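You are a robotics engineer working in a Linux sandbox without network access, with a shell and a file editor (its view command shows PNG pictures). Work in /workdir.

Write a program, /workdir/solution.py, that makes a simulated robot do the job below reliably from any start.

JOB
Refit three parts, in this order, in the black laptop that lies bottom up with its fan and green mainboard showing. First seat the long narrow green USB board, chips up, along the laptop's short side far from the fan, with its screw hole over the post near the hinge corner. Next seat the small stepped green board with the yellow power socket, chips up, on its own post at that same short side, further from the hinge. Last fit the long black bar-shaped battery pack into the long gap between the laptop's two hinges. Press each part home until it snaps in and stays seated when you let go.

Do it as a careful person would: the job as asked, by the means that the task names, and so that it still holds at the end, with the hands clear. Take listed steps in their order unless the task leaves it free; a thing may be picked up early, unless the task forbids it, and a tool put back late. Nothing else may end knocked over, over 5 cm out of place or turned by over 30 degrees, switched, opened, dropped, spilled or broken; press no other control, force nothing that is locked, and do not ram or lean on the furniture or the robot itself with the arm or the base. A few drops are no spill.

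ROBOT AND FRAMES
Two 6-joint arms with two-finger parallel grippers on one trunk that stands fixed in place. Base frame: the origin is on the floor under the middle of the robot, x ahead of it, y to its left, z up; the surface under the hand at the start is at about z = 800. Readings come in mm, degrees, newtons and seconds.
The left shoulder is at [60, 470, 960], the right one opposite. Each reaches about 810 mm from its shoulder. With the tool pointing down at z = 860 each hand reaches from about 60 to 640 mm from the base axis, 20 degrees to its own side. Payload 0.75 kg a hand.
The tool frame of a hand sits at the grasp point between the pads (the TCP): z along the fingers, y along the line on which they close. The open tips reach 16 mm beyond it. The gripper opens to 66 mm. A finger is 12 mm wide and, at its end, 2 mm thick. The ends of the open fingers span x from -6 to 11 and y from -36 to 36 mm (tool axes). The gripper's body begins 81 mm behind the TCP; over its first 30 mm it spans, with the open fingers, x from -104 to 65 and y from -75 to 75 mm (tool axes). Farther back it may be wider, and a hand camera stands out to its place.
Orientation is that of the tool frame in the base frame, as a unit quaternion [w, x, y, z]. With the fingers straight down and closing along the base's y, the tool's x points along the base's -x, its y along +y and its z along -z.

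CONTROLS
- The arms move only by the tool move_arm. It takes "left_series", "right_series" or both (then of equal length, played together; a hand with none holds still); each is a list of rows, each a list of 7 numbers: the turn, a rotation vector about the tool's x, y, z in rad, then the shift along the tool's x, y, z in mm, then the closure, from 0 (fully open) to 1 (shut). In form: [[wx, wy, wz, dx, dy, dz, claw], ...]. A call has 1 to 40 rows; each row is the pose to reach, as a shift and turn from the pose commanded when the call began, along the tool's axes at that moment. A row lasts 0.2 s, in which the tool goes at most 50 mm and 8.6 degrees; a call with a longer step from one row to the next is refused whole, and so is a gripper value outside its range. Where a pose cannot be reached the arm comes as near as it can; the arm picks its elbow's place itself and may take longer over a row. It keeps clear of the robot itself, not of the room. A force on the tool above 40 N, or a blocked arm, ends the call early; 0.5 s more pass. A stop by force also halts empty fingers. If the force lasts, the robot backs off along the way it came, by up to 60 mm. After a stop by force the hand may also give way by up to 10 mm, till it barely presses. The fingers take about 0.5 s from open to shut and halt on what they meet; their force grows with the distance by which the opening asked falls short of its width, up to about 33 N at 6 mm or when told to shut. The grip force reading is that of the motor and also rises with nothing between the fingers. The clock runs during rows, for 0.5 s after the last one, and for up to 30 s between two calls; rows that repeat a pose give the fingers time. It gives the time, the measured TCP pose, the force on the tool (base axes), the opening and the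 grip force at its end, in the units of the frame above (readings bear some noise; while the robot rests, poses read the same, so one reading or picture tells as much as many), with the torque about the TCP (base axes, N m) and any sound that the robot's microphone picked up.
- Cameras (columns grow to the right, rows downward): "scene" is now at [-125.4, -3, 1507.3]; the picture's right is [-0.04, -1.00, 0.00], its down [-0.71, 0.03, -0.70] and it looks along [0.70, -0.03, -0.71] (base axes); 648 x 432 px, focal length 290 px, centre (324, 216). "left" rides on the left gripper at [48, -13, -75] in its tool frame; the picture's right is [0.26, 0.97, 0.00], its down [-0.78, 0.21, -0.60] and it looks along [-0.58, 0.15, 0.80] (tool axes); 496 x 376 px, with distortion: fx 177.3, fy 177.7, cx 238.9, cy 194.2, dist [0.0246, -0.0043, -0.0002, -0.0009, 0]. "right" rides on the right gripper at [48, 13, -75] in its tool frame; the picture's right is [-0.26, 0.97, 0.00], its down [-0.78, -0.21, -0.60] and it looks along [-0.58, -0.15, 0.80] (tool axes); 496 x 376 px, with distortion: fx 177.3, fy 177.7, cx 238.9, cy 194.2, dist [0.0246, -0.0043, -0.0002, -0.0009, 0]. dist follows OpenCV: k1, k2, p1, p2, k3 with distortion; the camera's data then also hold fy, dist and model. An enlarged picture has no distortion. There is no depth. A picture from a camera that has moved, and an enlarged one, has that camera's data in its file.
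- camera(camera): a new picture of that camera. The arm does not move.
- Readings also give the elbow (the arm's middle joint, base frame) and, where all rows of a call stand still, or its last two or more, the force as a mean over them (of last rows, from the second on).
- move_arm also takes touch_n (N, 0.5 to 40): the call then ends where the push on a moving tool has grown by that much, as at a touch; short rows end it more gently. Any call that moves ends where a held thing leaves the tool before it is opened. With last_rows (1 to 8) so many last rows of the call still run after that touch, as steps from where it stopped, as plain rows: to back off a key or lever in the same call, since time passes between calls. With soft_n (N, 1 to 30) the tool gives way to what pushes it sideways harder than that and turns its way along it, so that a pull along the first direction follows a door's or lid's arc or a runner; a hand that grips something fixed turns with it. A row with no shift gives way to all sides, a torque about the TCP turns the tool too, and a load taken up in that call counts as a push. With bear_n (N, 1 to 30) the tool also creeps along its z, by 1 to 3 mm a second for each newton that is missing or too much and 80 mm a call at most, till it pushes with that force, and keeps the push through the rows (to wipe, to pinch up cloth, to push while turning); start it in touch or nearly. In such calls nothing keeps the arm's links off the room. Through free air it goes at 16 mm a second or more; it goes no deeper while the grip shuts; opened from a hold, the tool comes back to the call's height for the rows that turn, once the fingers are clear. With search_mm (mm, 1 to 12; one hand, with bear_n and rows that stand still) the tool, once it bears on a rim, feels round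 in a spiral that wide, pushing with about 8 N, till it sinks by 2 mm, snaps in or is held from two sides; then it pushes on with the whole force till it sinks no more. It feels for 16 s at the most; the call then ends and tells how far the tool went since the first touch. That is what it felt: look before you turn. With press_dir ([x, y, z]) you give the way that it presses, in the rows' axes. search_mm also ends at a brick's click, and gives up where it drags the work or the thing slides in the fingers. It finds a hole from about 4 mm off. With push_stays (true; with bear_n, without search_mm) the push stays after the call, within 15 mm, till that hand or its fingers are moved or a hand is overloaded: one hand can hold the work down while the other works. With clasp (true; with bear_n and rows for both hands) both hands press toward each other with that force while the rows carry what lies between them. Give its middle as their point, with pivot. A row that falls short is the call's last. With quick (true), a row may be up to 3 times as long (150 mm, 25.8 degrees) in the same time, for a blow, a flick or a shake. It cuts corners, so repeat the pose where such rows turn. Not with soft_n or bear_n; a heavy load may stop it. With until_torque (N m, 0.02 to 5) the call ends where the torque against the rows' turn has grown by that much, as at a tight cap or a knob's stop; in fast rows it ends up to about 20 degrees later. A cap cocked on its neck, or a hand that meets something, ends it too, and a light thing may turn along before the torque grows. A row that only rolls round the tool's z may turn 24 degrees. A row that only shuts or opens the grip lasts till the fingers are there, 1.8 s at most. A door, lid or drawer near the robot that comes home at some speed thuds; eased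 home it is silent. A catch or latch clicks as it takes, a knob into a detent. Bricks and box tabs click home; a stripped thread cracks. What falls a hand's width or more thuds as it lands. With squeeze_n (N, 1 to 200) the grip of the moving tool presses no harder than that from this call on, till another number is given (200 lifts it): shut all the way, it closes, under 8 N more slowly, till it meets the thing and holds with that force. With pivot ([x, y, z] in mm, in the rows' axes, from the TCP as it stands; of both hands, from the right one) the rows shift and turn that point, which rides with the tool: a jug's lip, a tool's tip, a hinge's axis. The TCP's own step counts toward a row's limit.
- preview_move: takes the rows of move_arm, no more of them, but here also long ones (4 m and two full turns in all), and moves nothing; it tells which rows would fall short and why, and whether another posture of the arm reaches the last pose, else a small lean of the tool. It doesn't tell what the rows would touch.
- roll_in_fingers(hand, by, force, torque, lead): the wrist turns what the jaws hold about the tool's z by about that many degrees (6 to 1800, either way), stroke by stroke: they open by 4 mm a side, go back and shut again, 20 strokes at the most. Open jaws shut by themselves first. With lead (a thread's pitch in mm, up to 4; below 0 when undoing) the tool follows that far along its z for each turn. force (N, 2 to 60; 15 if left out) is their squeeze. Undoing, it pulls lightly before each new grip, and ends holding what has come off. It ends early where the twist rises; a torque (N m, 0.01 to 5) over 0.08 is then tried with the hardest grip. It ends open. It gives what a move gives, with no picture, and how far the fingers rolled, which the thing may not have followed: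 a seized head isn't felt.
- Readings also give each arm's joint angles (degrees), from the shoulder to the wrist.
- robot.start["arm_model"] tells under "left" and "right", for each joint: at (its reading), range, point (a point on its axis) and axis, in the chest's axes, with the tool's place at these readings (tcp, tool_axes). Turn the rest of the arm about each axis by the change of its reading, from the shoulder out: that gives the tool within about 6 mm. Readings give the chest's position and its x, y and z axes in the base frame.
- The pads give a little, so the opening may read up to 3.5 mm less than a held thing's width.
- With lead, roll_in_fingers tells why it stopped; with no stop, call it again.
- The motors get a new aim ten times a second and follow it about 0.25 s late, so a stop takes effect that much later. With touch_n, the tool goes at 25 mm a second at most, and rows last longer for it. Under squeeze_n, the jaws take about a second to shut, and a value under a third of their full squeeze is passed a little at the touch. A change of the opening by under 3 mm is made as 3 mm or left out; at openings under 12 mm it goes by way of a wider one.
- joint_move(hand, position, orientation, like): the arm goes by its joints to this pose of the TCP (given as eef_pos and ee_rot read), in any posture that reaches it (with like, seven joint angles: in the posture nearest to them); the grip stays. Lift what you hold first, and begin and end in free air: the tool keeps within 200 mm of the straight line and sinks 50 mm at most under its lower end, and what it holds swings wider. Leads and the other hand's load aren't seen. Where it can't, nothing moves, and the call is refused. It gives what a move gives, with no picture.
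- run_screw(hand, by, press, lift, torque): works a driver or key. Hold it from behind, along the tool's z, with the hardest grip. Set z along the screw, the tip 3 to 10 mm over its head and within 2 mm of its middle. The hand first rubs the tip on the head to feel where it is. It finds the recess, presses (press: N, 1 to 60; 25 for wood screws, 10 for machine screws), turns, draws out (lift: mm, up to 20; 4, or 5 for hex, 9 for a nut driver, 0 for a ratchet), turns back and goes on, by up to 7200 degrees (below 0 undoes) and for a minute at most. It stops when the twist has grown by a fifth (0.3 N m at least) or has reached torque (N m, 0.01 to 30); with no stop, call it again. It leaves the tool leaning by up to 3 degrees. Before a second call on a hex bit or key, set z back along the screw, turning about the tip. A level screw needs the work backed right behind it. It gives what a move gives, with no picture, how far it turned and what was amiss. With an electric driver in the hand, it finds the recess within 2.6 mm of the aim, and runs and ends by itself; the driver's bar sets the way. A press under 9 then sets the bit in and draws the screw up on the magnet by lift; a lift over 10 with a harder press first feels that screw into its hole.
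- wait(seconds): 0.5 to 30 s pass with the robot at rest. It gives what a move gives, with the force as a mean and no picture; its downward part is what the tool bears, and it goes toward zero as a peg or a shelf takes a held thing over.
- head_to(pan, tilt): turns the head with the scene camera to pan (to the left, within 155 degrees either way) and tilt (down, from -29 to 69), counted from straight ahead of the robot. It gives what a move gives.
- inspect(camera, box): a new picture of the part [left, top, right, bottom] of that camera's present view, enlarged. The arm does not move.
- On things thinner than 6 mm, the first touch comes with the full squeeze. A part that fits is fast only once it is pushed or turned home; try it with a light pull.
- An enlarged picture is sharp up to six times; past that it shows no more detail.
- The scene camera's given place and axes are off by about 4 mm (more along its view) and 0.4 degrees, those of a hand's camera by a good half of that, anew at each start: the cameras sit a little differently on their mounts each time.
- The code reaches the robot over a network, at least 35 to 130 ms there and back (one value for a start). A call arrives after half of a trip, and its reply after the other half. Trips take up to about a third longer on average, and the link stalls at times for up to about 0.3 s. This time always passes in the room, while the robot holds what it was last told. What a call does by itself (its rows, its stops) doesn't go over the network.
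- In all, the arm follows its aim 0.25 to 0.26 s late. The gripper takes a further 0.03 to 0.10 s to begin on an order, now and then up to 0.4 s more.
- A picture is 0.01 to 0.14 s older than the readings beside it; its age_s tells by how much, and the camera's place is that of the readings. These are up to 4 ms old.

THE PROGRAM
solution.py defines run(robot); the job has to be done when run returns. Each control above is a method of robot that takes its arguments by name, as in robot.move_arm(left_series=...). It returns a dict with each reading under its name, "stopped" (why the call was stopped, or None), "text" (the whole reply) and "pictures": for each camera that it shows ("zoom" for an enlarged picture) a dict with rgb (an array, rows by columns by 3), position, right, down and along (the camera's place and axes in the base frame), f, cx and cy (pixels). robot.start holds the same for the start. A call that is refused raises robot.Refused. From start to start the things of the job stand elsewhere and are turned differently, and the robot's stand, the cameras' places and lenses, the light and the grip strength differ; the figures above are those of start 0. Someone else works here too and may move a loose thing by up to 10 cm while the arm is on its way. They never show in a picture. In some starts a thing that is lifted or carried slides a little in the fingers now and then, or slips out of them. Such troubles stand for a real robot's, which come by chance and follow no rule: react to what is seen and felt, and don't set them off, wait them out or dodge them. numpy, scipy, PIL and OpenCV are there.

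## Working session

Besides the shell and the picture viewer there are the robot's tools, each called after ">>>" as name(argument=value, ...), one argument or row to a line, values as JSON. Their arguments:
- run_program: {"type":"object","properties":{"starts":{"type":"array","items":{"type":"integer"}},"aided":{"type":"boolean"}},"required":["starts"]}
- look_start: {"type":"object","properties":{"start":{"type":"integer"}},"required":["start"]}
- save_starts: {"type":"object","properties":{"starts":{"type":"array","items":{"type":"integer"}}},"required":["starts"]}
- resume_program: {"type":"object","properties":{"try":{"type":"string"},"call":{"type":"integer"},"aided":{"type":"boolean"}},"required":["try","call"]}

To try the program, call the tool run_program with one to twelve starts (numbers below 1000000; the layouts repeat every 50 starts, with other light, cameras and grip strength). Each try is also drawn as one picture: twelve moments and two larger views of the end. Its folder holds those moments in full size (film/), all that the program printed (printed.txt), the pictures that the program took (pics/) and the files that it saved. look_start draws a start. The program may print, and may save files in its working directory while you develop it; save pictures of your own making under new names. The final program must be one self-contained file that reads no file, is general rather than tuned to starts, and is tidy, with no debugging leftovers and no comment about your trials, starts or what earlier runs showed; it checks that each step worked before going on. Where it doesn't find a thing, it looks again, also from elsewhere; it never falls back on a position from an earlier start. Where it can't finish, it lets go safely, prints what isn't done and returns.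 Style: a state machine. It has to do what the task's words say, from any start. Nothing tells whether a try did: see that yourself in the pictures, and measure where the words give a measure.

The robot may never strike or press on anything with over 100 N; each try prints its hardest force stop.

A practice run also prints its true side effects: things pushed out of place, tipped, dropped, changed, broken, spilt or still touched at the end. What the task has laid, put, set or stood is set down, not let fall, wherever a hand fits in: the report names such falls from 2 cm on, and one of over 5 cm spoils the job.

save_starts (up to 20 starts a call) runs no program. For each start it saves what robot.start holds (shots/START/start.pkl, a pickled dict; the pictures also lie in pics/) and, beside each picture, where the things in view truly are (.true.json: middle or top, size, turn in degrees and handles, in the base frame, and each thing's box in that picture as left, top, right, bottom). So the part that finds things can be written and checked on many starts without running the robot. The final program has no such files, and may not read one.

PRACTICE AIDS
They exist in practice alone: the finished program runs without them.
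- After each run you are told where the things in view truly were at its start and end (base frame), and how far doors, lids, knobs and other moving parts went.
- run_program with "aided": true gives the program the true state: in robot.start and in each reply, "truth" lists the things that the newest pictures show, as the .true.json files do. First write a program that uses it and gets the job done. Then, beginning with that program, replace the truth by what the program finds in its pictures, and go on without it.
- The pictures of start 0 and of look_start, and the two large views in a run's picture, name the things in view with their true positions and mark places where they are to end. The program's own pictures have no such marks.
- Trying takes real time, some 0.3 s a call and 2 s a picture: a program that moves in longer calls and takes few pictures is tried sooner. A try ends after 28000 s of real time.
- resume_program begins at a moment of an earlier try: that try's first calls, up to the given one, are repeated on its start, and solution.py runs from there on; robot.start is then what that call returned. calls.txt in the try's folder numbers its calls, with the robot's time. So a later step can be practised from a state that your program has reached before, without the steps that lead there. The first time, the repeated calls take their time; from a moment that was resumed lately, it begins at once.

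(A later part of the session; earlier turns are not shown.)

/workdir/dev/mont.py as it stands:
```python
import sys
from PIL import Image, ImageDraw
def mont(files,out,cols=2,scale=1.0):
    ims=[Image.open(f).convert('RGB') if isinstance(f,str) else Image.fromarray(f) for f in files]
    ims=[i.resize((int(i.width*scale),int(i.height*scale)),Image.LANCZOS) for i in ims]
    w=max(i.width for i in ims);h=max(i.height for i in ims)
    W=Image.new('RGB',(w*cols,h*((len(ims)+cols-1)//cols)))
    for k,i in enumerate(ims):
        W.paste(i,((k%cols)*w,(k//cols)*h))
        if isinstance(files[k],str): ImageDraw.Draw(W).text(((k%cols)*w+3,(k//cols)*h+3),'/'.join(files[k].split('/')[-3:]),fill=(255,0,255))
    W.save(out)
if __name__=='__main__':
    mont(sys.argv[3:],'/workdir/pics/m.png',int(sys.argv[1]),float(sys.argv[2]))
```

```bash
cd /workdir; cut -c1-175 runs/019_start0/log.txt | sed 's/  */ /g' | head -135
```

```text
== prepare 0 USB board
cal left True 0.98 [-0.68 2.31 2.87 -0.03 0.01 0.05]
cal right True 0.98 [-2.28 0.28 3.39 0.05 0. -0.1 ]
== survey 7.7 USB board
spot laptop 4 [497.53 77.78 800. 0. 0. -1.27] 0.94
spot USB board 6 [ 438.82 -189.72 800. 0. 0. -0.08] 0.83
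spot power socket board 7 [ 597.85 -181.15 800. 0. 0. 0.12] 0.84
spot battery pack 9 [327.68 100.68 800. 0. 0. -0.31] 0.85
== approach 8.9 USB board
lean 35 [118, 95]
 search USB board 10 [0.38 0.79 0.39 0.79] off [-5.53 0.74 -0.39 0.95 0.48 -0.17] 0.2s
== grasp 24.1 USB board
11 g 0.80 [ 5.7 -1.1 54.6] [-0.8 0.9 -1.1] F [2.08 2.05 6.1 ] 23.0
12 g 0.81 [ 0.1 1.6 17.4] [0.2 0.1 0.1] F [ 4.47 5.24 -2.07] 23.0
13 g 0.81 [-0.5 0.5 5.8] [0.1 0.2 0.2] F [2.03 2.82 5.87] 23.0
14 g 0.81 [ 0.1 -0.2 2.8] [-0. 0.4 0.2] F [-2.2 -2.71 5.51] 23.0
15 g 0.82 [-0.4 1.4 1.5] [0.4 0.2 0.1] F [-1.98 0.26 5.65] 23.0
16 g 0.81 [ 0.6 -1.4 0.2] [ 0.1 -0.1 -0. ] F [-4.37 -3.22 5.13] 23.0
17 g 0.79 [ 0.4 0.1 -0.4] [ 0.9 -0. 0.9] F [-3.16 -3.8 5.64] 13.1
== carry 35.9 USB board
 search laptop 18 [0.21 0.97 0.37 0.36] off [-6.09 0.31 0.45 0.74 0.96 0.06] 0.3s
18 s 0.68 0.97*4 [ 6.3 -1. 26.2] [-1.6 -0.5 -0.1] mis 6.4 toe [ -8.6 -19.3 1.6] F [ -7.6 -15.08 1.97] 13.1
== land 40.4 USB board
19 s 0.70 0.97 [ 6.3 -0.9 26.1] [-1.5 -0.5 -0.1] mis 6.3 toe [ -8.7 -19.3 1.7] F [ -7.6 -15.08 1.97] 13.1
20 s 0.70 0.96 [-0.4 -0.5 14.9] [-0.7 0.1 -0.2] mis 0.6 toe [ -8.7 -19.4 1.7] F [ 0.13 -1.02 -4.19] 13.1
21 s 0.68 0.96 [-0.7 0.2 7.3] [0.1 0.2 0.2] mis 0.7 toe [ -8.6 -19.3 1.7] F [-5.26 -8.02 3.61] 13.1
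22 s 0.68 0.96 [-0.9 -0.5 3.3] [-0.3 0.4 0.1] mis 1.0 toe [ -8.6 -19.3 1.6] F [-4.45 -7.18 4.87] 13.1
23 s 0.68 0.96 [-0.1 0.1 1. ] [-0.2 0.2 0.2] mis 0.2 toe [ -8.6 -19.3 1.6] F [-6.71 -9.78 6.51] 13.1
 push 4 F [-3.39 -5.37 9.82] [402.3 -81.3 814.1]
 push 7 F [-3.36 -4.86 13.18] [402.3 -81.3 814.1]
 push 10 F [-1.69 -3.31 14.69] [402.3 -81.3 814. ]
 push 13 F [-0.54 0.85 17.4 ] [402.2 -81.5 813.8]
 push 16 F [ 2.24 5.92 20.27] [402.4 -81.6 813.4]
== release 59.5 USB board
== inspect 63.9 USB board
24 s 0.69 0.97 [ 0.2 0.5 -0.1] [ 0. 0.1 -3. ] mis 2.1 toe [ -7.7 -20. 25.7] F [ 0.81 -0.22 -8.89] 32.9
== press 65.7 USB board
25 s 0.72 0.97 [ 0.1 0.5 -0.1] [-0.2 -0.1 -3. ] mis 2.2 toe [26.9 -9.9 14.9] F [-3.2 -4.23 -1.77] 32.9
 push 4 F [-4.83 -3.25 11.32] [438.3 -71.6 812.8]
 !! 80.8 move_arm ['heard: snap'] snap None
 push 7 F [ -8.83 -10.87 12.93] [438.3 -71.7 812.6]
== inspect 84.1 USB board
26 s 0.74 0.97 [-0. -0. -0.1] [ 0.1 -0.1 -2.9] mis 1.8 toe [28.2 -6. 27. ] F [-0.26 -1.88 -9.02] 32.9
== next_part 86.1 USB board
== approach 87.8 power socket board
lean 35 [88, 78]
 search power socket board 27 [0.33 0.75 0.75 0.47] off [-4.47 0.46 0.55 0.78 0.64 -0.18] 0.3s
== grasp 93.4 power socket board
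28 g 0.76 [ 3.7 -0.4 55.3] [-0.7 0.5 -0.7] F [2.86 1.18 5.74] 29.9
29 g 0.74 [ 0.1 1.3 16.5] [ 0. -0.1 -0.2] F [11.56 8.32 -1.86] 29.9
30 g 0.73 [0.3 0.4 8.7] [0.8 0.6 0.3] F [-4.55 -4.23 -0.94] 29.9
31 g 0.73 [-0.7 -0.4 1.2] [0.4 0.2 0. ] F [-8.32 -5.48 5.13] 29.9
32 g 0.72 [-0.6 -0.2 -1.3] [ 0.2 -0.1 -0.2] F [-13.64 -9.98 6.39] 29.9
33 g 0.74 [ 0.1 1.2 -0.5] [0.2 0.2 0. ] F [-5.61 -5.42 -1.03] 29.9
34 g 0.72 [ 0.1 -0.2 -1.2] [ 0.4 0.2 -0.2] F [-2.37 -2.58 -0.31] 19.6
== carry 112.2 power socket board
35 s 0.71 0.84 [-0.8 2.4 30.2] [-0.1 -1.1 0.6] mis 2.5 toe [-29.3 -13.8 0.3] F [-12.38 -16.38 2.07] 19.6
== land 116.7 power socket board
36 s 0.71 0.84 [-0.8 2.4 30.3] [-0.2 -0.9 0.6] mis 2.5 toe [-29.3 -13.8 0.2] F [-12.38 -16.38 2.07] 19.6
37 s 0.70 0.85 [-0.3 -0.1 14.2] [-0.3 0.1 -0.1] mis 0.3 toe [-29.3 -13.8 0. ] F [-6.61 -6.53 3.72] 19.6
38 s 0.70 0.86 [0.1 0.3 8.1] [-0.1 -0. 0.2] mis 0.4 toe [-29.3 -13.8 0.1] F [ 1.06 1.16 -2.77] 19.6
39 s 0.69 0.86 [0.6 1.5 8.3] [ 0.2 -0.2 0.2] mis 1.6 toe [-29.3 -13.8 0.1] F [-0.66 0.55 4.09] 19.6
40 s 0.66 0.86 [-0.2 -0.7 7.8] [-0.5 0.2 -0.1] mis 0.7 toe [-29.3 -13.7 -0.1] F [-3.87 -5.39 -1.89] 19.6
41 s 0.66 0.86 [0.6 0.4 4.7] [-0.3 -0. -0.1] mis 0.7 toe [-29.2 -13.7 -0.2] F [-4.24 -4.86 4.18] 19.6
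42 s 0.65 0.86 [0.8 0.6 3.9] [-0.4 -0.2 -0.2] mis 1.0 toe [-29.3 -13.7 -0.1] F [0.76 1.55 5.24] 19.6
43 s 0.64 0.85 [0.5 0.5 2. ] [-0.4 -0.3 -0.3] mis 0.7 toe [-29.3 -13.7 0. ] F [-1.37 0.02 6.54] 19.6
 push 4 F [-5.37 -5.46 8.14] [501.1 -79.7 811.3]
 push 7 F [-1.89 0.34 11.51] [501. -79.7 811. ]
 !! 135.3 move_arm ['heard: snap'] snap None
 push 10 F [ 1.03 2.82 14.66] [500.8 -79.7 810.1]
== release 136.5 power socket board
== inspect 140.9 power socket board
44 s 0.67 0.86 [ 0. -0. 0.] [-0.2 -0.2 -0.6] mis 0.2 toe [-28. -12.8 26.4] F [ 4.58 6.05 -7.35] 39.6
== next_part 142.9 power socket board
== approach 151.0 battery pack
lean 25 [110, 94]
 search battery pack 45 [0.57 0.9 0.68 0.63] off [-4.75 0.95 -3.73 1.96 1.23 -1.61] 0.1s
== grasp 159.8 battery pack
46 g 0.91 [ 4.6 1.9 57.3] [ 2.1 2.2 -1.2] F [ 0.4 -1.22 5.33] 36.1
47 g 0.92 [ 0.6 1.5 17. ] [-0.1 -0.2 -0. ] F [-4.4 3.99 -3.49] 36.1
48 g 0.90 [0.1 0.5 8.7] [ 0.3 -0.1 0.1] F [ 3.52 -1.96 5.64] 36.1
49 g 0.88 [-0.5 1.2 4.7] [-0.1 -0.5 -0. ] F [-7.48 8.54 2.84] 36.1
50 g 0.88 [-0.5 0.3 1.6] [-0.3 -0.4 0. ] F [-5.63 6.01 4.74] 36.1
51 g 0.86 [-0.1 0.2 -0.3] [-0.4 -0.4 -0. ] F [-6.15 6.28 4.79] 36.1
52 g 0.86 [-0.4 -0.3 -0.1] [-0.4 -0.3 -0.2] F [-4.71 5.03 5.17] 18.9
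== carry 172.7 battery pack
 search laptop 53 [0.15 0.95 0.41 0.39] off [-4.83 -2.72 -2.92 2.3 -1.21 -1.72] 0.1s
53 s 0.92 0.95*4 [ 6.2 2.4 25. ] [-0.6 1.9 1.4] mis 6.6 toe [-0.4 -5.2 8. ] F [-12.41 10.37 -0.9 ] 18.9
== land 176.6 battery pack
54 s 0.93 0.94 [ 6.2 2.4 25.1] [-0.6 1.9 1.4] mis 6.7 toe [-0.4 -5.3 8. ] F [-12.41 10.37 -0.9 ] 18.9
55 s 0.92 0.94 [ 0. 1.3 15.5] [0.8 0.3 0.1] mis 1.3 toe [-0.4 -5.3 8. ] F [-4.88 4. -4.16] 18.9
56 s 0.92 0.95 [0.4 0.8 6.2] [-0. -0.3 0.6] mis 1.1 toe [-0.4 -5.3 8. ] F [-3.46 3.85 3.15] 18.9
57 s 0.92 0.94 [ 0. -0.5 6.7] [-0.4 -0.4 0.1] mis 0.5 toe [-0.4 -5.2 8. ] F [ 1.8 -1.4 -2.18] 18.9
 search laptop 58 [0. 0. 0.31 0. 0. 0. 0. 0.69 0.3 0.18] off [-0.21 -1.44 -6.16 -2.76 2.33 -0.48] 0.3s
58 s 0.92 0.69*10 [-1.4 -0.6 6.1] [ 2.5 -2.4 0.8] mis 2.2 toe [-0.4 -5.3 8. ] F [-5.1 4.42 3.2 ] 18.6
 search laptop 59 [0. 0. 0.28 0. 0. 0.27 0. 0.62 0.18 0.2 ] off [-0.42 -1.15 -4.43 -2.53 0.4 -0.28] 0.4s
59 s 0.93 0.62*10 [-0.7 -1.1 10. ] [ 3. -0.8 0.7] mis 1.8 toe [-0.4 -5.3 8. ] F [-10.11 6.98 2.45] 18.6
60 s 0.85 0.74 [ 0.6 -1.3 4.9] [-3.8 2.3 0.5] mis 1.5 toe [-0.3 -5.5 8.3] F [-13.75 5. 8.85] 18.6
 search laptop 61 [0. 0. 0.28 0. 0. 0.29 0. 0.64 0.15 0.22] off [ 0.84 -1.45 -3.37 -2.2 1.12 -0.29] 0.5s
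61 s 0.92 0.64*10 [-0.3 -0.3 5.5] [ 2.8 -0.9 0.4] mis 1.0 toe [-0.3 -5.6 7.8] F [-2.32 -2.23 -4.21] 18.6
 search laptop 62 [0. 0. 0.25 0. 0. 0.35 0. 0.59 0.19 0.3 ] off [ 0.99 -1.9 -5.55 -2.76 0.87 -0.22] 0.5s
62 s 0.90 0.59*10 [-0.9 -1.3 8.9] [ 5. -0.8 0.8] mis 2.3 toe [-0.2 -5.9 7.7] F [-8.6 2.49 10.43] 18.9
63 s 0.85 0.95 [ 0.3 -0.4 3.4] [-2.5 2.3 0.4] mis 0.9 toe [-0.2 -6.2 8.4] F [-1.22 -5.83 2.77] 18.9
64 s 0.93 0.95 [ 0.4 -0. 3.4] [ 0.2 0.5 -0. ] mis 0.4 toe [-0.3 -6.3 7.8] F [-0.85 -3.87 -1.39] 18.9
65 s 0.91 0.95 [ 0.3 -0.1 3.2] [ 0.4 0.4 -0. ] mis 0.3 toe [-0.3 -6.3 7.8] F [-11.02 4.16 12.03] 18.9
 push 4 F [-7.28 0.66 16.61] [383.6 70.5 812. ]
 push 7 F [-6.42 0.57 19.53] [383.6 70.5 812. ]
 push 10 F [-5.57 -0.97 22.52] [383.6 70.6 812. ]
 push 13 F [-3. -3.38 24.71] [383.6 70.6 811.9]
 push 16 F [-2.23 -5.25 26.5 ] [383.3 70.7 811.8]
 push 19 F [-4.76 -3.44 28.78] [383.3 70.7 811.7]
 push 22 F [ 1.93 -8.11 31.38] [383.2 71. 811.1]
 push 25 F [ 1.19 -9.15 31.86] [383. 71.3 810.7]
== release 215.7 battery pack
== inspect 219.6 battery pack
 search battery pack 66 [0.28 0.87 0.59 0.65] off [-1.07 2.43 -3.1 -0.18 -8.03 0.02] 0.2s
66 s 0.87*4 0.96 [-3.6 2.7 -4.2] [-0.1 -7.5 -0.2] mis 4.5 toe [13. -0.5 33.6] F [-1.92 0.18 -7.79] 45.8
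>>> inspect: the battery pack has not snapped in
== recover 221.6 battery pack
== survey 233.3 battery pack
spot laptop 68 [499.78 77.19 800. 0. 0. -1.14] 0.86
 search battery pack 70 [0.48 0.49 0.37 0.39 0.48 0.39 0.39 0.47 0.38 0.32] off [-2.75 -0.07 3.63 1.89 -2.28 -0.19] 0.2s
 search battery pack 71 [0.33 0.32 0.31 0.36 0.34 0.3 0.37 0.33 0.32 0.38] off [ 5.33 -4.2 -6.13 -1.33 -2.29 -1.91] 0.2s
 search battery pack 72 [0.35 0.34 0.35 0.36 0.33 0.35 0.35 0.36 0.33 0.32] off [ 3.97 6.29 -7.32 -0.37 1.57 -1.52] 0.2s
 search battery pack 74 [0.47 0.48 0.37 0.37 0.48 0.38 0.39 0.48 0.37 0.33] off [-5.01 -0.14 6.83 0.47 -2.53 -1.21] 0.1s
 search battery pack 75 [0.28 0.28 0.32 0.26 0.28 0.32 0.26 0.28 0.28 0.33] off [-1.01 -3.8 -5.6 -2.09 1.52 -0.87] 0.3s
 search battery pack 76 [0.36 0.34 0.27 0.34 0.36 0.27 0.38 0.36 0.26 0.37] off [-0.57 5.14 6.01 4.11 1.98 0.39] 0.2s
 search battery pack 78 [0.5 0.49 0.37 0.4 0.49 0.39 0.39 0.47 0.38 0.36] off [-1.33 -0.34 2.25 4.51 -3.04 1.75] 0.2s
 search battery pack 79 [0.26 0.28 0.3 0.26 0.27 0.32 0.25 0.28 0.33 0.3 ] off [-3.64 -3.41 -5.65 -2.05 1.59 -4.26] 0.2s
 search battery pack 80 [0.3 0.33 0.3 0.27 0.33 0.31 0.25 0.34 0.29 0.26] off [ -1.28 -11.37 -5.71 -2.06 1.48 -0.86] 0.2s
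spot battery pack 80 None 0.26
>>> survey: the battery pack is not in sight
== recover 234.4 battery pack
== survey 241.8 battery pack
spot laptop 82 [499.78 77.19 800. 0. 0. -1.14] 0.86
```

```bash
cd /workdir && cat > lg <<'E'
#!/bin/bash
# lg run start from to
sed 's/  */ /g; s/\[ /[/g; s/ \]/]/g; s/\. / /g; s/\.\]/]/g; s/power socket board/jack/; s/battery pack/bat/; s/USB board/usb/' runs/$1_start$2/log.txt | cut -c1-150 | awk -v a="$3" -v b="$4" 'a==""||$0~a{p=1} p&&b!=""&&$0~b{exit} p'
E
chmod +x lg; ./lg 019 1 "approach.*bat" | grep -v " g " | tail -32; ./lg 019 1 | grep -E "^[0-9]+ s |push|!!|==" | head -60 | grep -B3 -A3 -E "push|!!"; python3 dev/mont.py 3 1 runs/019_start0/v0{63,65,66}.jpg runs/019_start0/v0{70,74}.jpg
```

```text
== carry 320.3 bat
 search laptop 88 [0.28 0.92 0.41 0.3] off [-4.86 0.27 1.49 -0.68 -0.39 1.62] 0.5s
88 s 0.91 0.92*4 [5.1 4.5 22.2] [0.8 2.4 -1.5] mis 6.8 toe [-0.2 -4.5 7.9] F [-10.43 8.82 -0.3] 18.9
== land 325.2 bat
89 s 0.91 0.90 [5.2 4.4 22.2] [0.8 2.4 -1.5] mis 6.8 toe [-0.2 -4.5 7.9] F [-10.43 8.82 -0.3] 18.9
90 s 0.89 0.93 [0.8 -0.7 15.3] [0.1 0.2 -0] mis 1.0 toe [-0.2 -4.5 7.9] F [2.04 -0.77 -3.74] 18.9
91 s 0.90 0.92 [0.2 -1 7.5] [-0.1 -0.1 0] mis 1.0 toe [-0.2 -4.5 7.9] F [3.04 -2.63 -3.09] 18.9
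92 s 0.90 0.93 [0.7 -0.8 5.9] [0 -0.1 0.2] mis 1.1 toe [-0.2 -4.5 7.9] F [-1.44 1.17 3.6] 18.9
 search laptop 93 [0 0 0.28 0 0 0 0 0.6 0.27 0.16] off [0.04 -1.36 -6.34 -3.05 1.89 -0.32] 0.3s
93 s 0.90 0.60*10 [-0.4 -0.9 8.5] [3.2 -1.8 0.6] mis 1.5 toe [-0.2 -4.5 7.9] F [-1.9 1.6 -3.76] 18.9
 search laptop 94 [0 0 0.29 0 0 0.29 0 0.51 0.16 0.25] off [0.12 -1.13 -5.44 -4.2 0.6 -0.19] 0.3s
94 s 0.92 0.51*10 [-0.6 -2.5 13.8] [6.8 -1.1 0.5] mis 2.9 toe [-0.2 -4.7 7.8] F [6.91 -7.46 -1.42] 18.7
 search laptop 95 [0.54 0.92 0.22 0] off [0.39 3.05 11.13 7.55 -2.51 0.72] 0.1s
95 s 0.70 0.92*4 [-0.4 -1.2 1.7] [-7.4 2.6 1.1] mis 2.9 toe [-0.1 -4.7 7.2] F [-6.46 3.96 7.54] 18.7
96 s 0.91 0.91 [1.6 0 6.7] [1.2 -0.1 -1.8] mis 3.1 toe [-0.2 -4.9 7.5] F [-0.08 -1.15 1.03] 18.7
97 s 0.91 0.92 [0.2 -0.5 6.7] [-0.1 0.4 -0.8] mis 1.1 toe [-0.2 -4.9 7.5] F [0.19 1.6 -0.76] 18.7
98 s 0.90 0.92 [0.5 -0.3 6] [0.1 0.5 -0.4] mis 0.8 toe [-0.2 -4.9 7.5] F [-8.34 8.67 7.65] 18.7
99 s 0.91 0.92 [0.7 -0.5 6.1] [0.1 0.6 -0.3] mis 0.9 toe [-0.2 -4.9 7.4] F [-6.38 6.01 9.9] 18.7
 push 4 F [1.29 1.28 15.49] [364.8 98.2 821]
 push 7 F [3.46 -0.61 18.21] [364.8 97.9 820.9]
 push 10 F [-1.16 2.3 16.7] [364.6 98.1 820.8]
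 push 13 F [3.06 -2.68 20.74] [364.5 98 820.7]
 push 16 F [-2.2 1.39 20.32] [364.2 98.4 820.3]
 !! 368.0 move_arm ['heard: snap'] snap None
 push 19 F [2.59 -3.82 19.44] [362.6 100.2 814.5]
== release 369.3 bat
== inspect 373.8 bat
100 s 0.74 0.95 [0.2 0.7 1.8] [-0.3 0.2 -0.3] mis 0.7 toe [-0.3 -4.8 28.5] F [2.18 -1.75 -8.31] 45.8
== next_part 375.9 bat
== finish 377.8 
>>> All three parts are seated.
end 386.2
21 s 0.69 0.96 [-0.8 -0 7.4] [-0 -0.2 0.4] mis 0.8 toe [-9.3 -19.4 1.2] F [1.54 2.59 5.54] 13.0
22 s 0.71 0.96 [-0.3 -0.1 3.1] [-0 -0.3 0.2] mis 0.3 toe [-9.3 -19.3 1.3] F [-6.13 -10.59 4.84] 13.0
23 s 0.70 0.96 [0.3 0.4 1] [0.2 -0.4 0.2] mis 0.5 toe [-9.3 -19.4 1.3] F [-5.73 -7.72 5.97] 13.0
 push 4 F [-1.68 -1.73 8.72] [394.4 -65.7 809.7]
 push 7 F [-4.13 -8.21 11.04] [394.5 -65.8 809.6]
 push 10 F [-5.57 -9.12 14.1] [394.5 -65.8 809.7]
 push 13 F [0.29 1.17 17.56] [394.5 -65.9 809.7]
 push 16 F [1.64 4.41 21.44] [394.7 -65.8 809.5]
== release 59.1 usb
== inspect 63.7 usb
24 s 0.72 0.96 [0.3 -0.1 -0] [0.1 0.1 -2.4] mis 1.6 toe [-8.6 -19.1 27.9] F [0.94 0.57 0.07] 33.0
== press 66.8 usb
25 s 0.71 0.96 [0.3 -0.1 -0.1] [-0.3 -0.1 -2.4] mis 1.6 toe [27.2 -10.7 13.9] F [-9.21 -15.44 2.45] 33.0
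 push 4 F [-1.67 -2.57 8.98] [429.7 -53.8 808.8]
 !! 83.0 move_arm ['heard: snap'] snap None
 push 7 F [0.21 2.05 12.57] [429.9 -53.8 808.7]
== inspect 86.3 usb
26 s 0.69 0.95 [0 -0 -0.1] [-0.2 -0.1 -2.4] mis 1.5 toe [28.7 -9.8 25.6] F [-1.86 -4.98 -0.2] 33.0
== next_part 88.8 usb
--
37 s 0.63 0.81 [0.2 -0.9 7.5] [-0.5 0.1 0.1] mis 0.9 toe [-29.8 -13.7 0.3] F [-11.71 -14.31 3.72] 19.5
38 s 0.67 0.83 [0.3 0.6 5.1] [0.2 0.1 0.2] mis 0.7 toe [-29.8 -13.7 0.4] F [-3.24 -3.13 4.74] 19.5
39 s 0.63 0.83 [-0 0.5 1.6] [0 0.4 -0.4] mis 0.5 toe [-29.8 -13.7 0.6] F [-2.63 -3.21 4.5] 19.5
 push 4 F [-4.11 -5 7.55] [491.2 -54.9 807]
 push 7 F [-1.33 -1.26 10.21] [491.1 -54.9 806.8]
 !! 127.7 move_arm ['heard: snap'] snap None
 push 10 F [-1.82 -3.58 12.08] [491.4 -54.8 806.1]
 !! 129.0 move_arm ['heard: pop'] pop None
== release 129.0 jack
== inspect 133.6 jack
40 s 0.74 0.84 [-0.1 -0.1 1.5] [0 -1.6 -2.3] mis 0.8 toe [-29 -14.6 23.9] F [-2.44 -3.93 -0.71] 39.5
== press 136.5 jack
41 s 0.74 0.83 [0 -0 1.1] [0 -1.8 -2.5] mis 0.7 toe [-22.1 -9.5 21.6] F [-0.18 1.91 -0.87] 39.5
 push 4 F [-3.98 -4.94 9.11] [498.7 -50.3 811.7]
 !! 153.5 move_arm ['heard: snap'] snap None
 push 7 F [-1.59 -1.82 12.95] [498.6 -50.9 810.7]
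== inspect 156.8 jack
42 s 0.65 0.82 [-0.1 0.1 -0.1] [-0 -0.4 -2.4] mis 0.8 toe [-21.8 -9.9 29.9] F [-4.59 -6.55 -0.82] 40.0
== next_part 159.3 jack
```

View /workdir/pics/m.png

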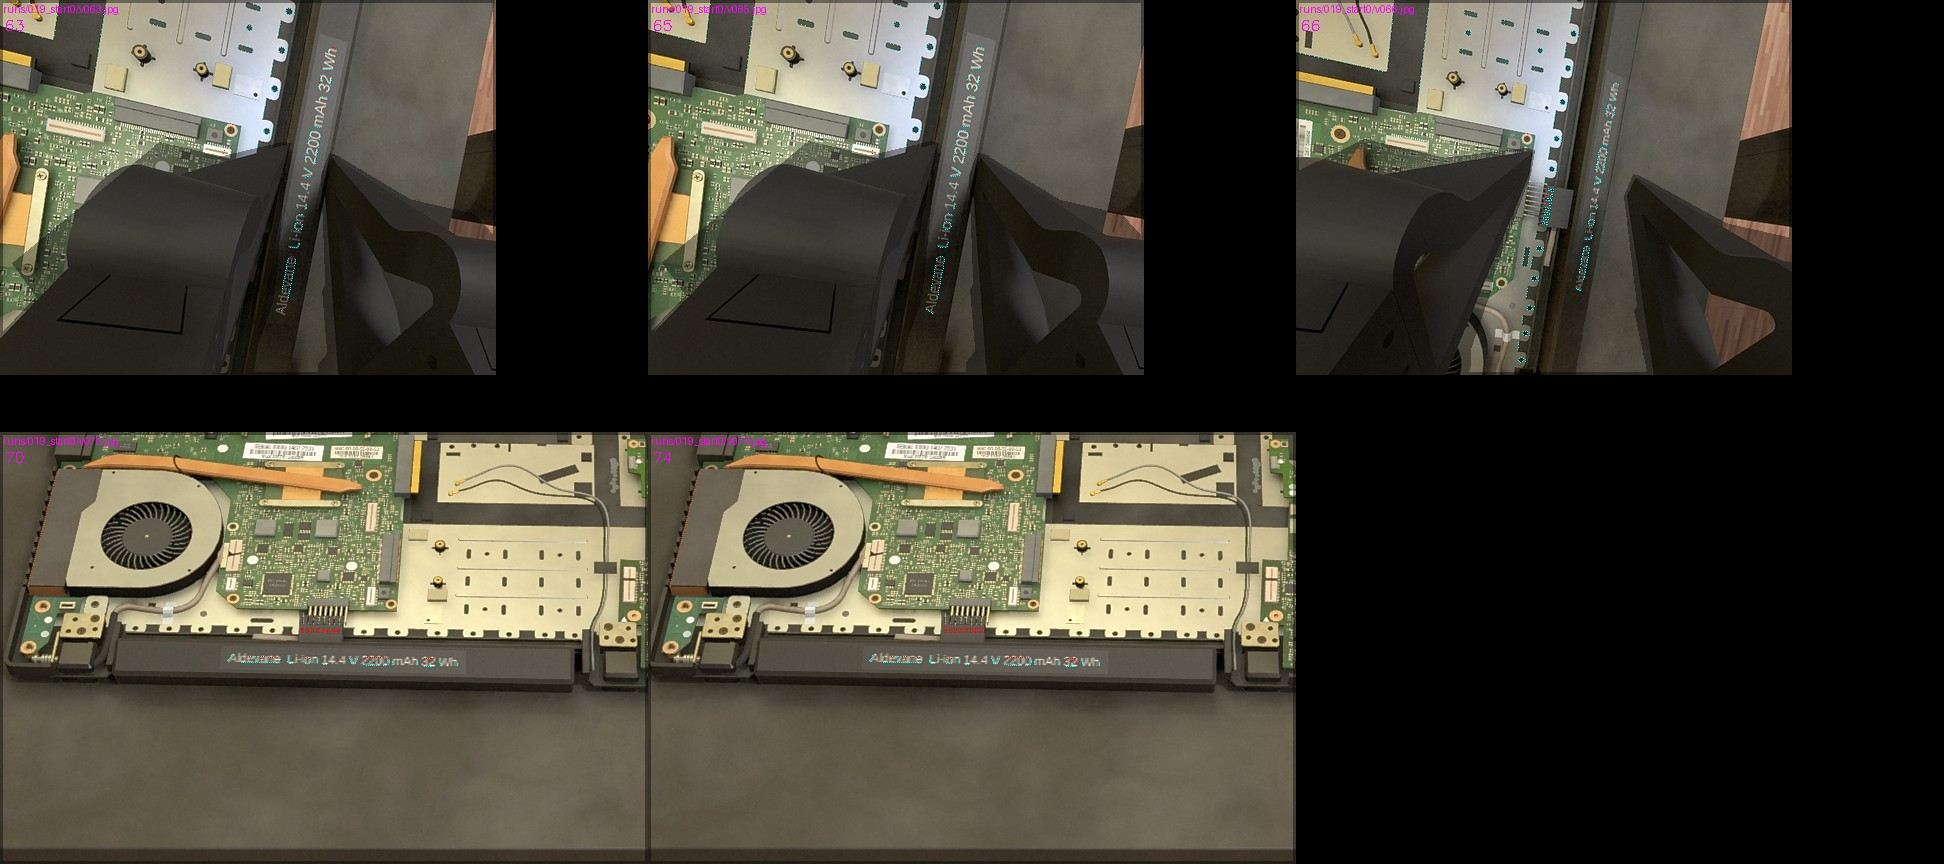

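```bash
cd /workdir && ./lg 019 3 "approach" | head -36; echo; ./lg 019 5 "recover" "approach.*bat" | grep -v " g " | head -48;  ./lg 019 5 "approach.*bat" | grep -E "==|!!|spot bat" | head -30
```

```text
== approach 9.6 usb
lean 38 [102, 52]
 search usb 10 [0.36 0.81 0.81 0.51] off [6.92 2.77 0.97 -1.42 -0.93 -0.61] 0.3s
== grasp 24.6 usb
11 g 0.80 [-6.2 -3.2 53.3] [1.6 -1 0] F [0.57 2.79 4.71] 23.3
12 g 0.84 [0.7 -1.5 14.8] [0.4 -0 -0.2] F [-7.97 -11.74 3.88] 23.3
13 g 0.83 [0.6 -0.7 8.3] [0.2 0.2 0] F [4.5 6.84 -3.18] 23.3
14 g 0.83 [-0.4 0.7 7.5] [0.6 -0.2 0.1] F [0.54 2.16 4.52] 23.3
15 g 0.83 [0.4 0.1 6] [0.5 0.1 -0] F [1.42 3.25 5.01] 23.3
16 g 0.84 [0.1 -1 1.9] [0.2 0 0.1] F [0.2 0.73 5.09] 23.3
17 g 0.84 [-0.2 -1.7 -0.7] [0 -0.1 -0] F [-3.52 -4.95 5.47] 23.2
18 g 0.83 [-0.3 -0.1 -0.5] [-0.2 -0 -0.1] F [-2.79 -3.83 6.33] 13.0
== carry 39.0 usb
 search laptop 19 [0.21 0.95 0.34 0.42] off [7.21 0.49 -1.66 -1.4 -0.82 -0.91] 0.4s
19 s 0.70 0.95*4 [-5.6 -2.8 25.3] [-0.2 -0.5 0.6] mis 6.3 toe [-9.5 -19.5 1.9] F [-11.21 -25.71 1.05] 13.0
== land 43.7 usb
20 s 0.71 0.95 [-5.7 -2.8 25.4] [-0.3 -0.5 0.6] mis 6.3 toe [-9.5 -19.5 1.8] F [-11.21 -25.71 1.05] 13.0
21 s 0.70 0.94 [0.7 -0.3 14.9] [-0.1 -0.2 -0.5] mis 0.8 toe [-9.5 -19.5 1.8] F [9.41 17.82 -1.25] 13.0
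22 s 0.71 0.94 [0.4 -0.9 9.1] [0.8 0.1 0.2] mis 1.0 toe [-9.5 -19.5 1.6] F [-8.43 -18.03 -3.02] 13.0
23 s 0.71 0.94 [1.2 0.8 6.6] [0.3 -0.1 0.4] mis 1.4 toe [-9.5 -19.5 1.8] F [-13.38 -29.55 1.57] 13.0
24 s 0.71 0.95 [-0.2 0.3 7] [0.1 0 0.3] mis 0.4 toe [-9.5 -19.5 1.8] F [-3.08 -8.64 -1.64] 13.0
25 s 0.72 0.95 [0.1 0.4 5.6] [0.1 0.3 -0.1] mis 0.4 toe [-9.4 -19.5 1.6] F [-11.86 -25.79 2.25] 13.0
26 s 0.68 0.95 [0.6 1.7 4.9] [0.2 0.2 -0.2] mis 1.8 toe [-9.5 -19.5 1.8] F [-14.05 -29.75 1.83] 13.0
27 s 0.71 0.94 [0.5 -0.3 6.7] [-0.3 0.3 -0.5] mis 0.6 toe [-9.5 -19.5 1.8] F [-9.63 -20.22 -2.01] 13.0
28 s 0.67 0.95 [0.7 2 6.9] [0.2 0.2 -0.5] mis 2.1 toe [-9.5 -19.6 1.8] F [3.64 9.2 -0.27] 13.0
29 s 0.73 0.95 [0.4 -0.4 7.6] [-0.5 0.5 -0.6] mis 0.7 toe [-9.5 -19.5 1.7] F [-5.02 -10.74 -2.15] 13.0
30 s 0.71 0.95 [-0.2 0.1 3.1] [-0.3 0.6 -0.2] mis 0.3 toe [-9.4 -19.5 1.7] F [7.04 16.41 -1.15] 13.0
31 s 0.72 0.95 [0.4 0.2 2] [-0 0.4 -0.3] mis 0.5 toe [-9.4 -19.5 1.6] F [9.35 20.69 -0.65] 13.0
 push 4 F [2.79 6.74 1.63] [442 36.5 816.6]
 push 7 F [2.32 5.41 4.42] [442 36.4 816.1]
 push 10 F [10.88 24.51 8.7] [441.8 36.3 815.1]
 push 13 F [-10.54 -21.22 9.5] [441.7 36.3 815]
 push 16 F [-1.52 -1.13 14.19] [441.8 36.2 815]
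== release 74.2 usb
== inspect 79.0 usb
32 s 0.69 0.95 [0 -0.3 0.2] [-0 0.2 -0.9] mis 0.7 toe [-8.6 -16.9 29.9] F [-1.81 -3.88 -7.04] 33.0

== recover 201.0 bat
== put_back 201.0 bat
== recover 212.4 bat
== survey 223.4 bat
spot laptop 60 [461.68 76.29 800 0 0 -10.46] 0.86
spot bat 62 [277.45 150.09 800 0 0 0.12] 0.89
== approach 171.9 bat
== grasp 181.2 bat
== carry 189.7 bat
== land 194.1 bat
== recover 201.0 bat
== put_back 201.0 bat
== recover 212.4 bat
== survey 223.4 bat
spot bat 62 [277.45 150.09 800 0 0 0.12] 0.89
== approach 224.5 bat
== grasp 236.5 bat
== carry 251.4 bat
 !! 255.9 move_arm ['stopped in row 8 (left hand): the held thing left the tool; the commanded pose is now the measured one'] None stopped in row 8 (l
== recover 255.9 bat
== survey 267.2 bat
spot bat 75 [330.79 103.48 800 0 0 -8.44] 0.90
== approach 268.3 bat
== grasp 280.4 bat
== carry 291.4 bat
== land 295.0 bat
== recover 300.5 bat
== put_back 300.5 bat
== recover 311.3 bat
== survey 322.5 bat
spot bat 90 [329.86 102.26 800 0 0 -8.66] 0.90
== approach 323.7 bat
== grasp 335.4 bat
== carry 346.6 bat
== land 350.1 bat
== recover 353.1 bat
```

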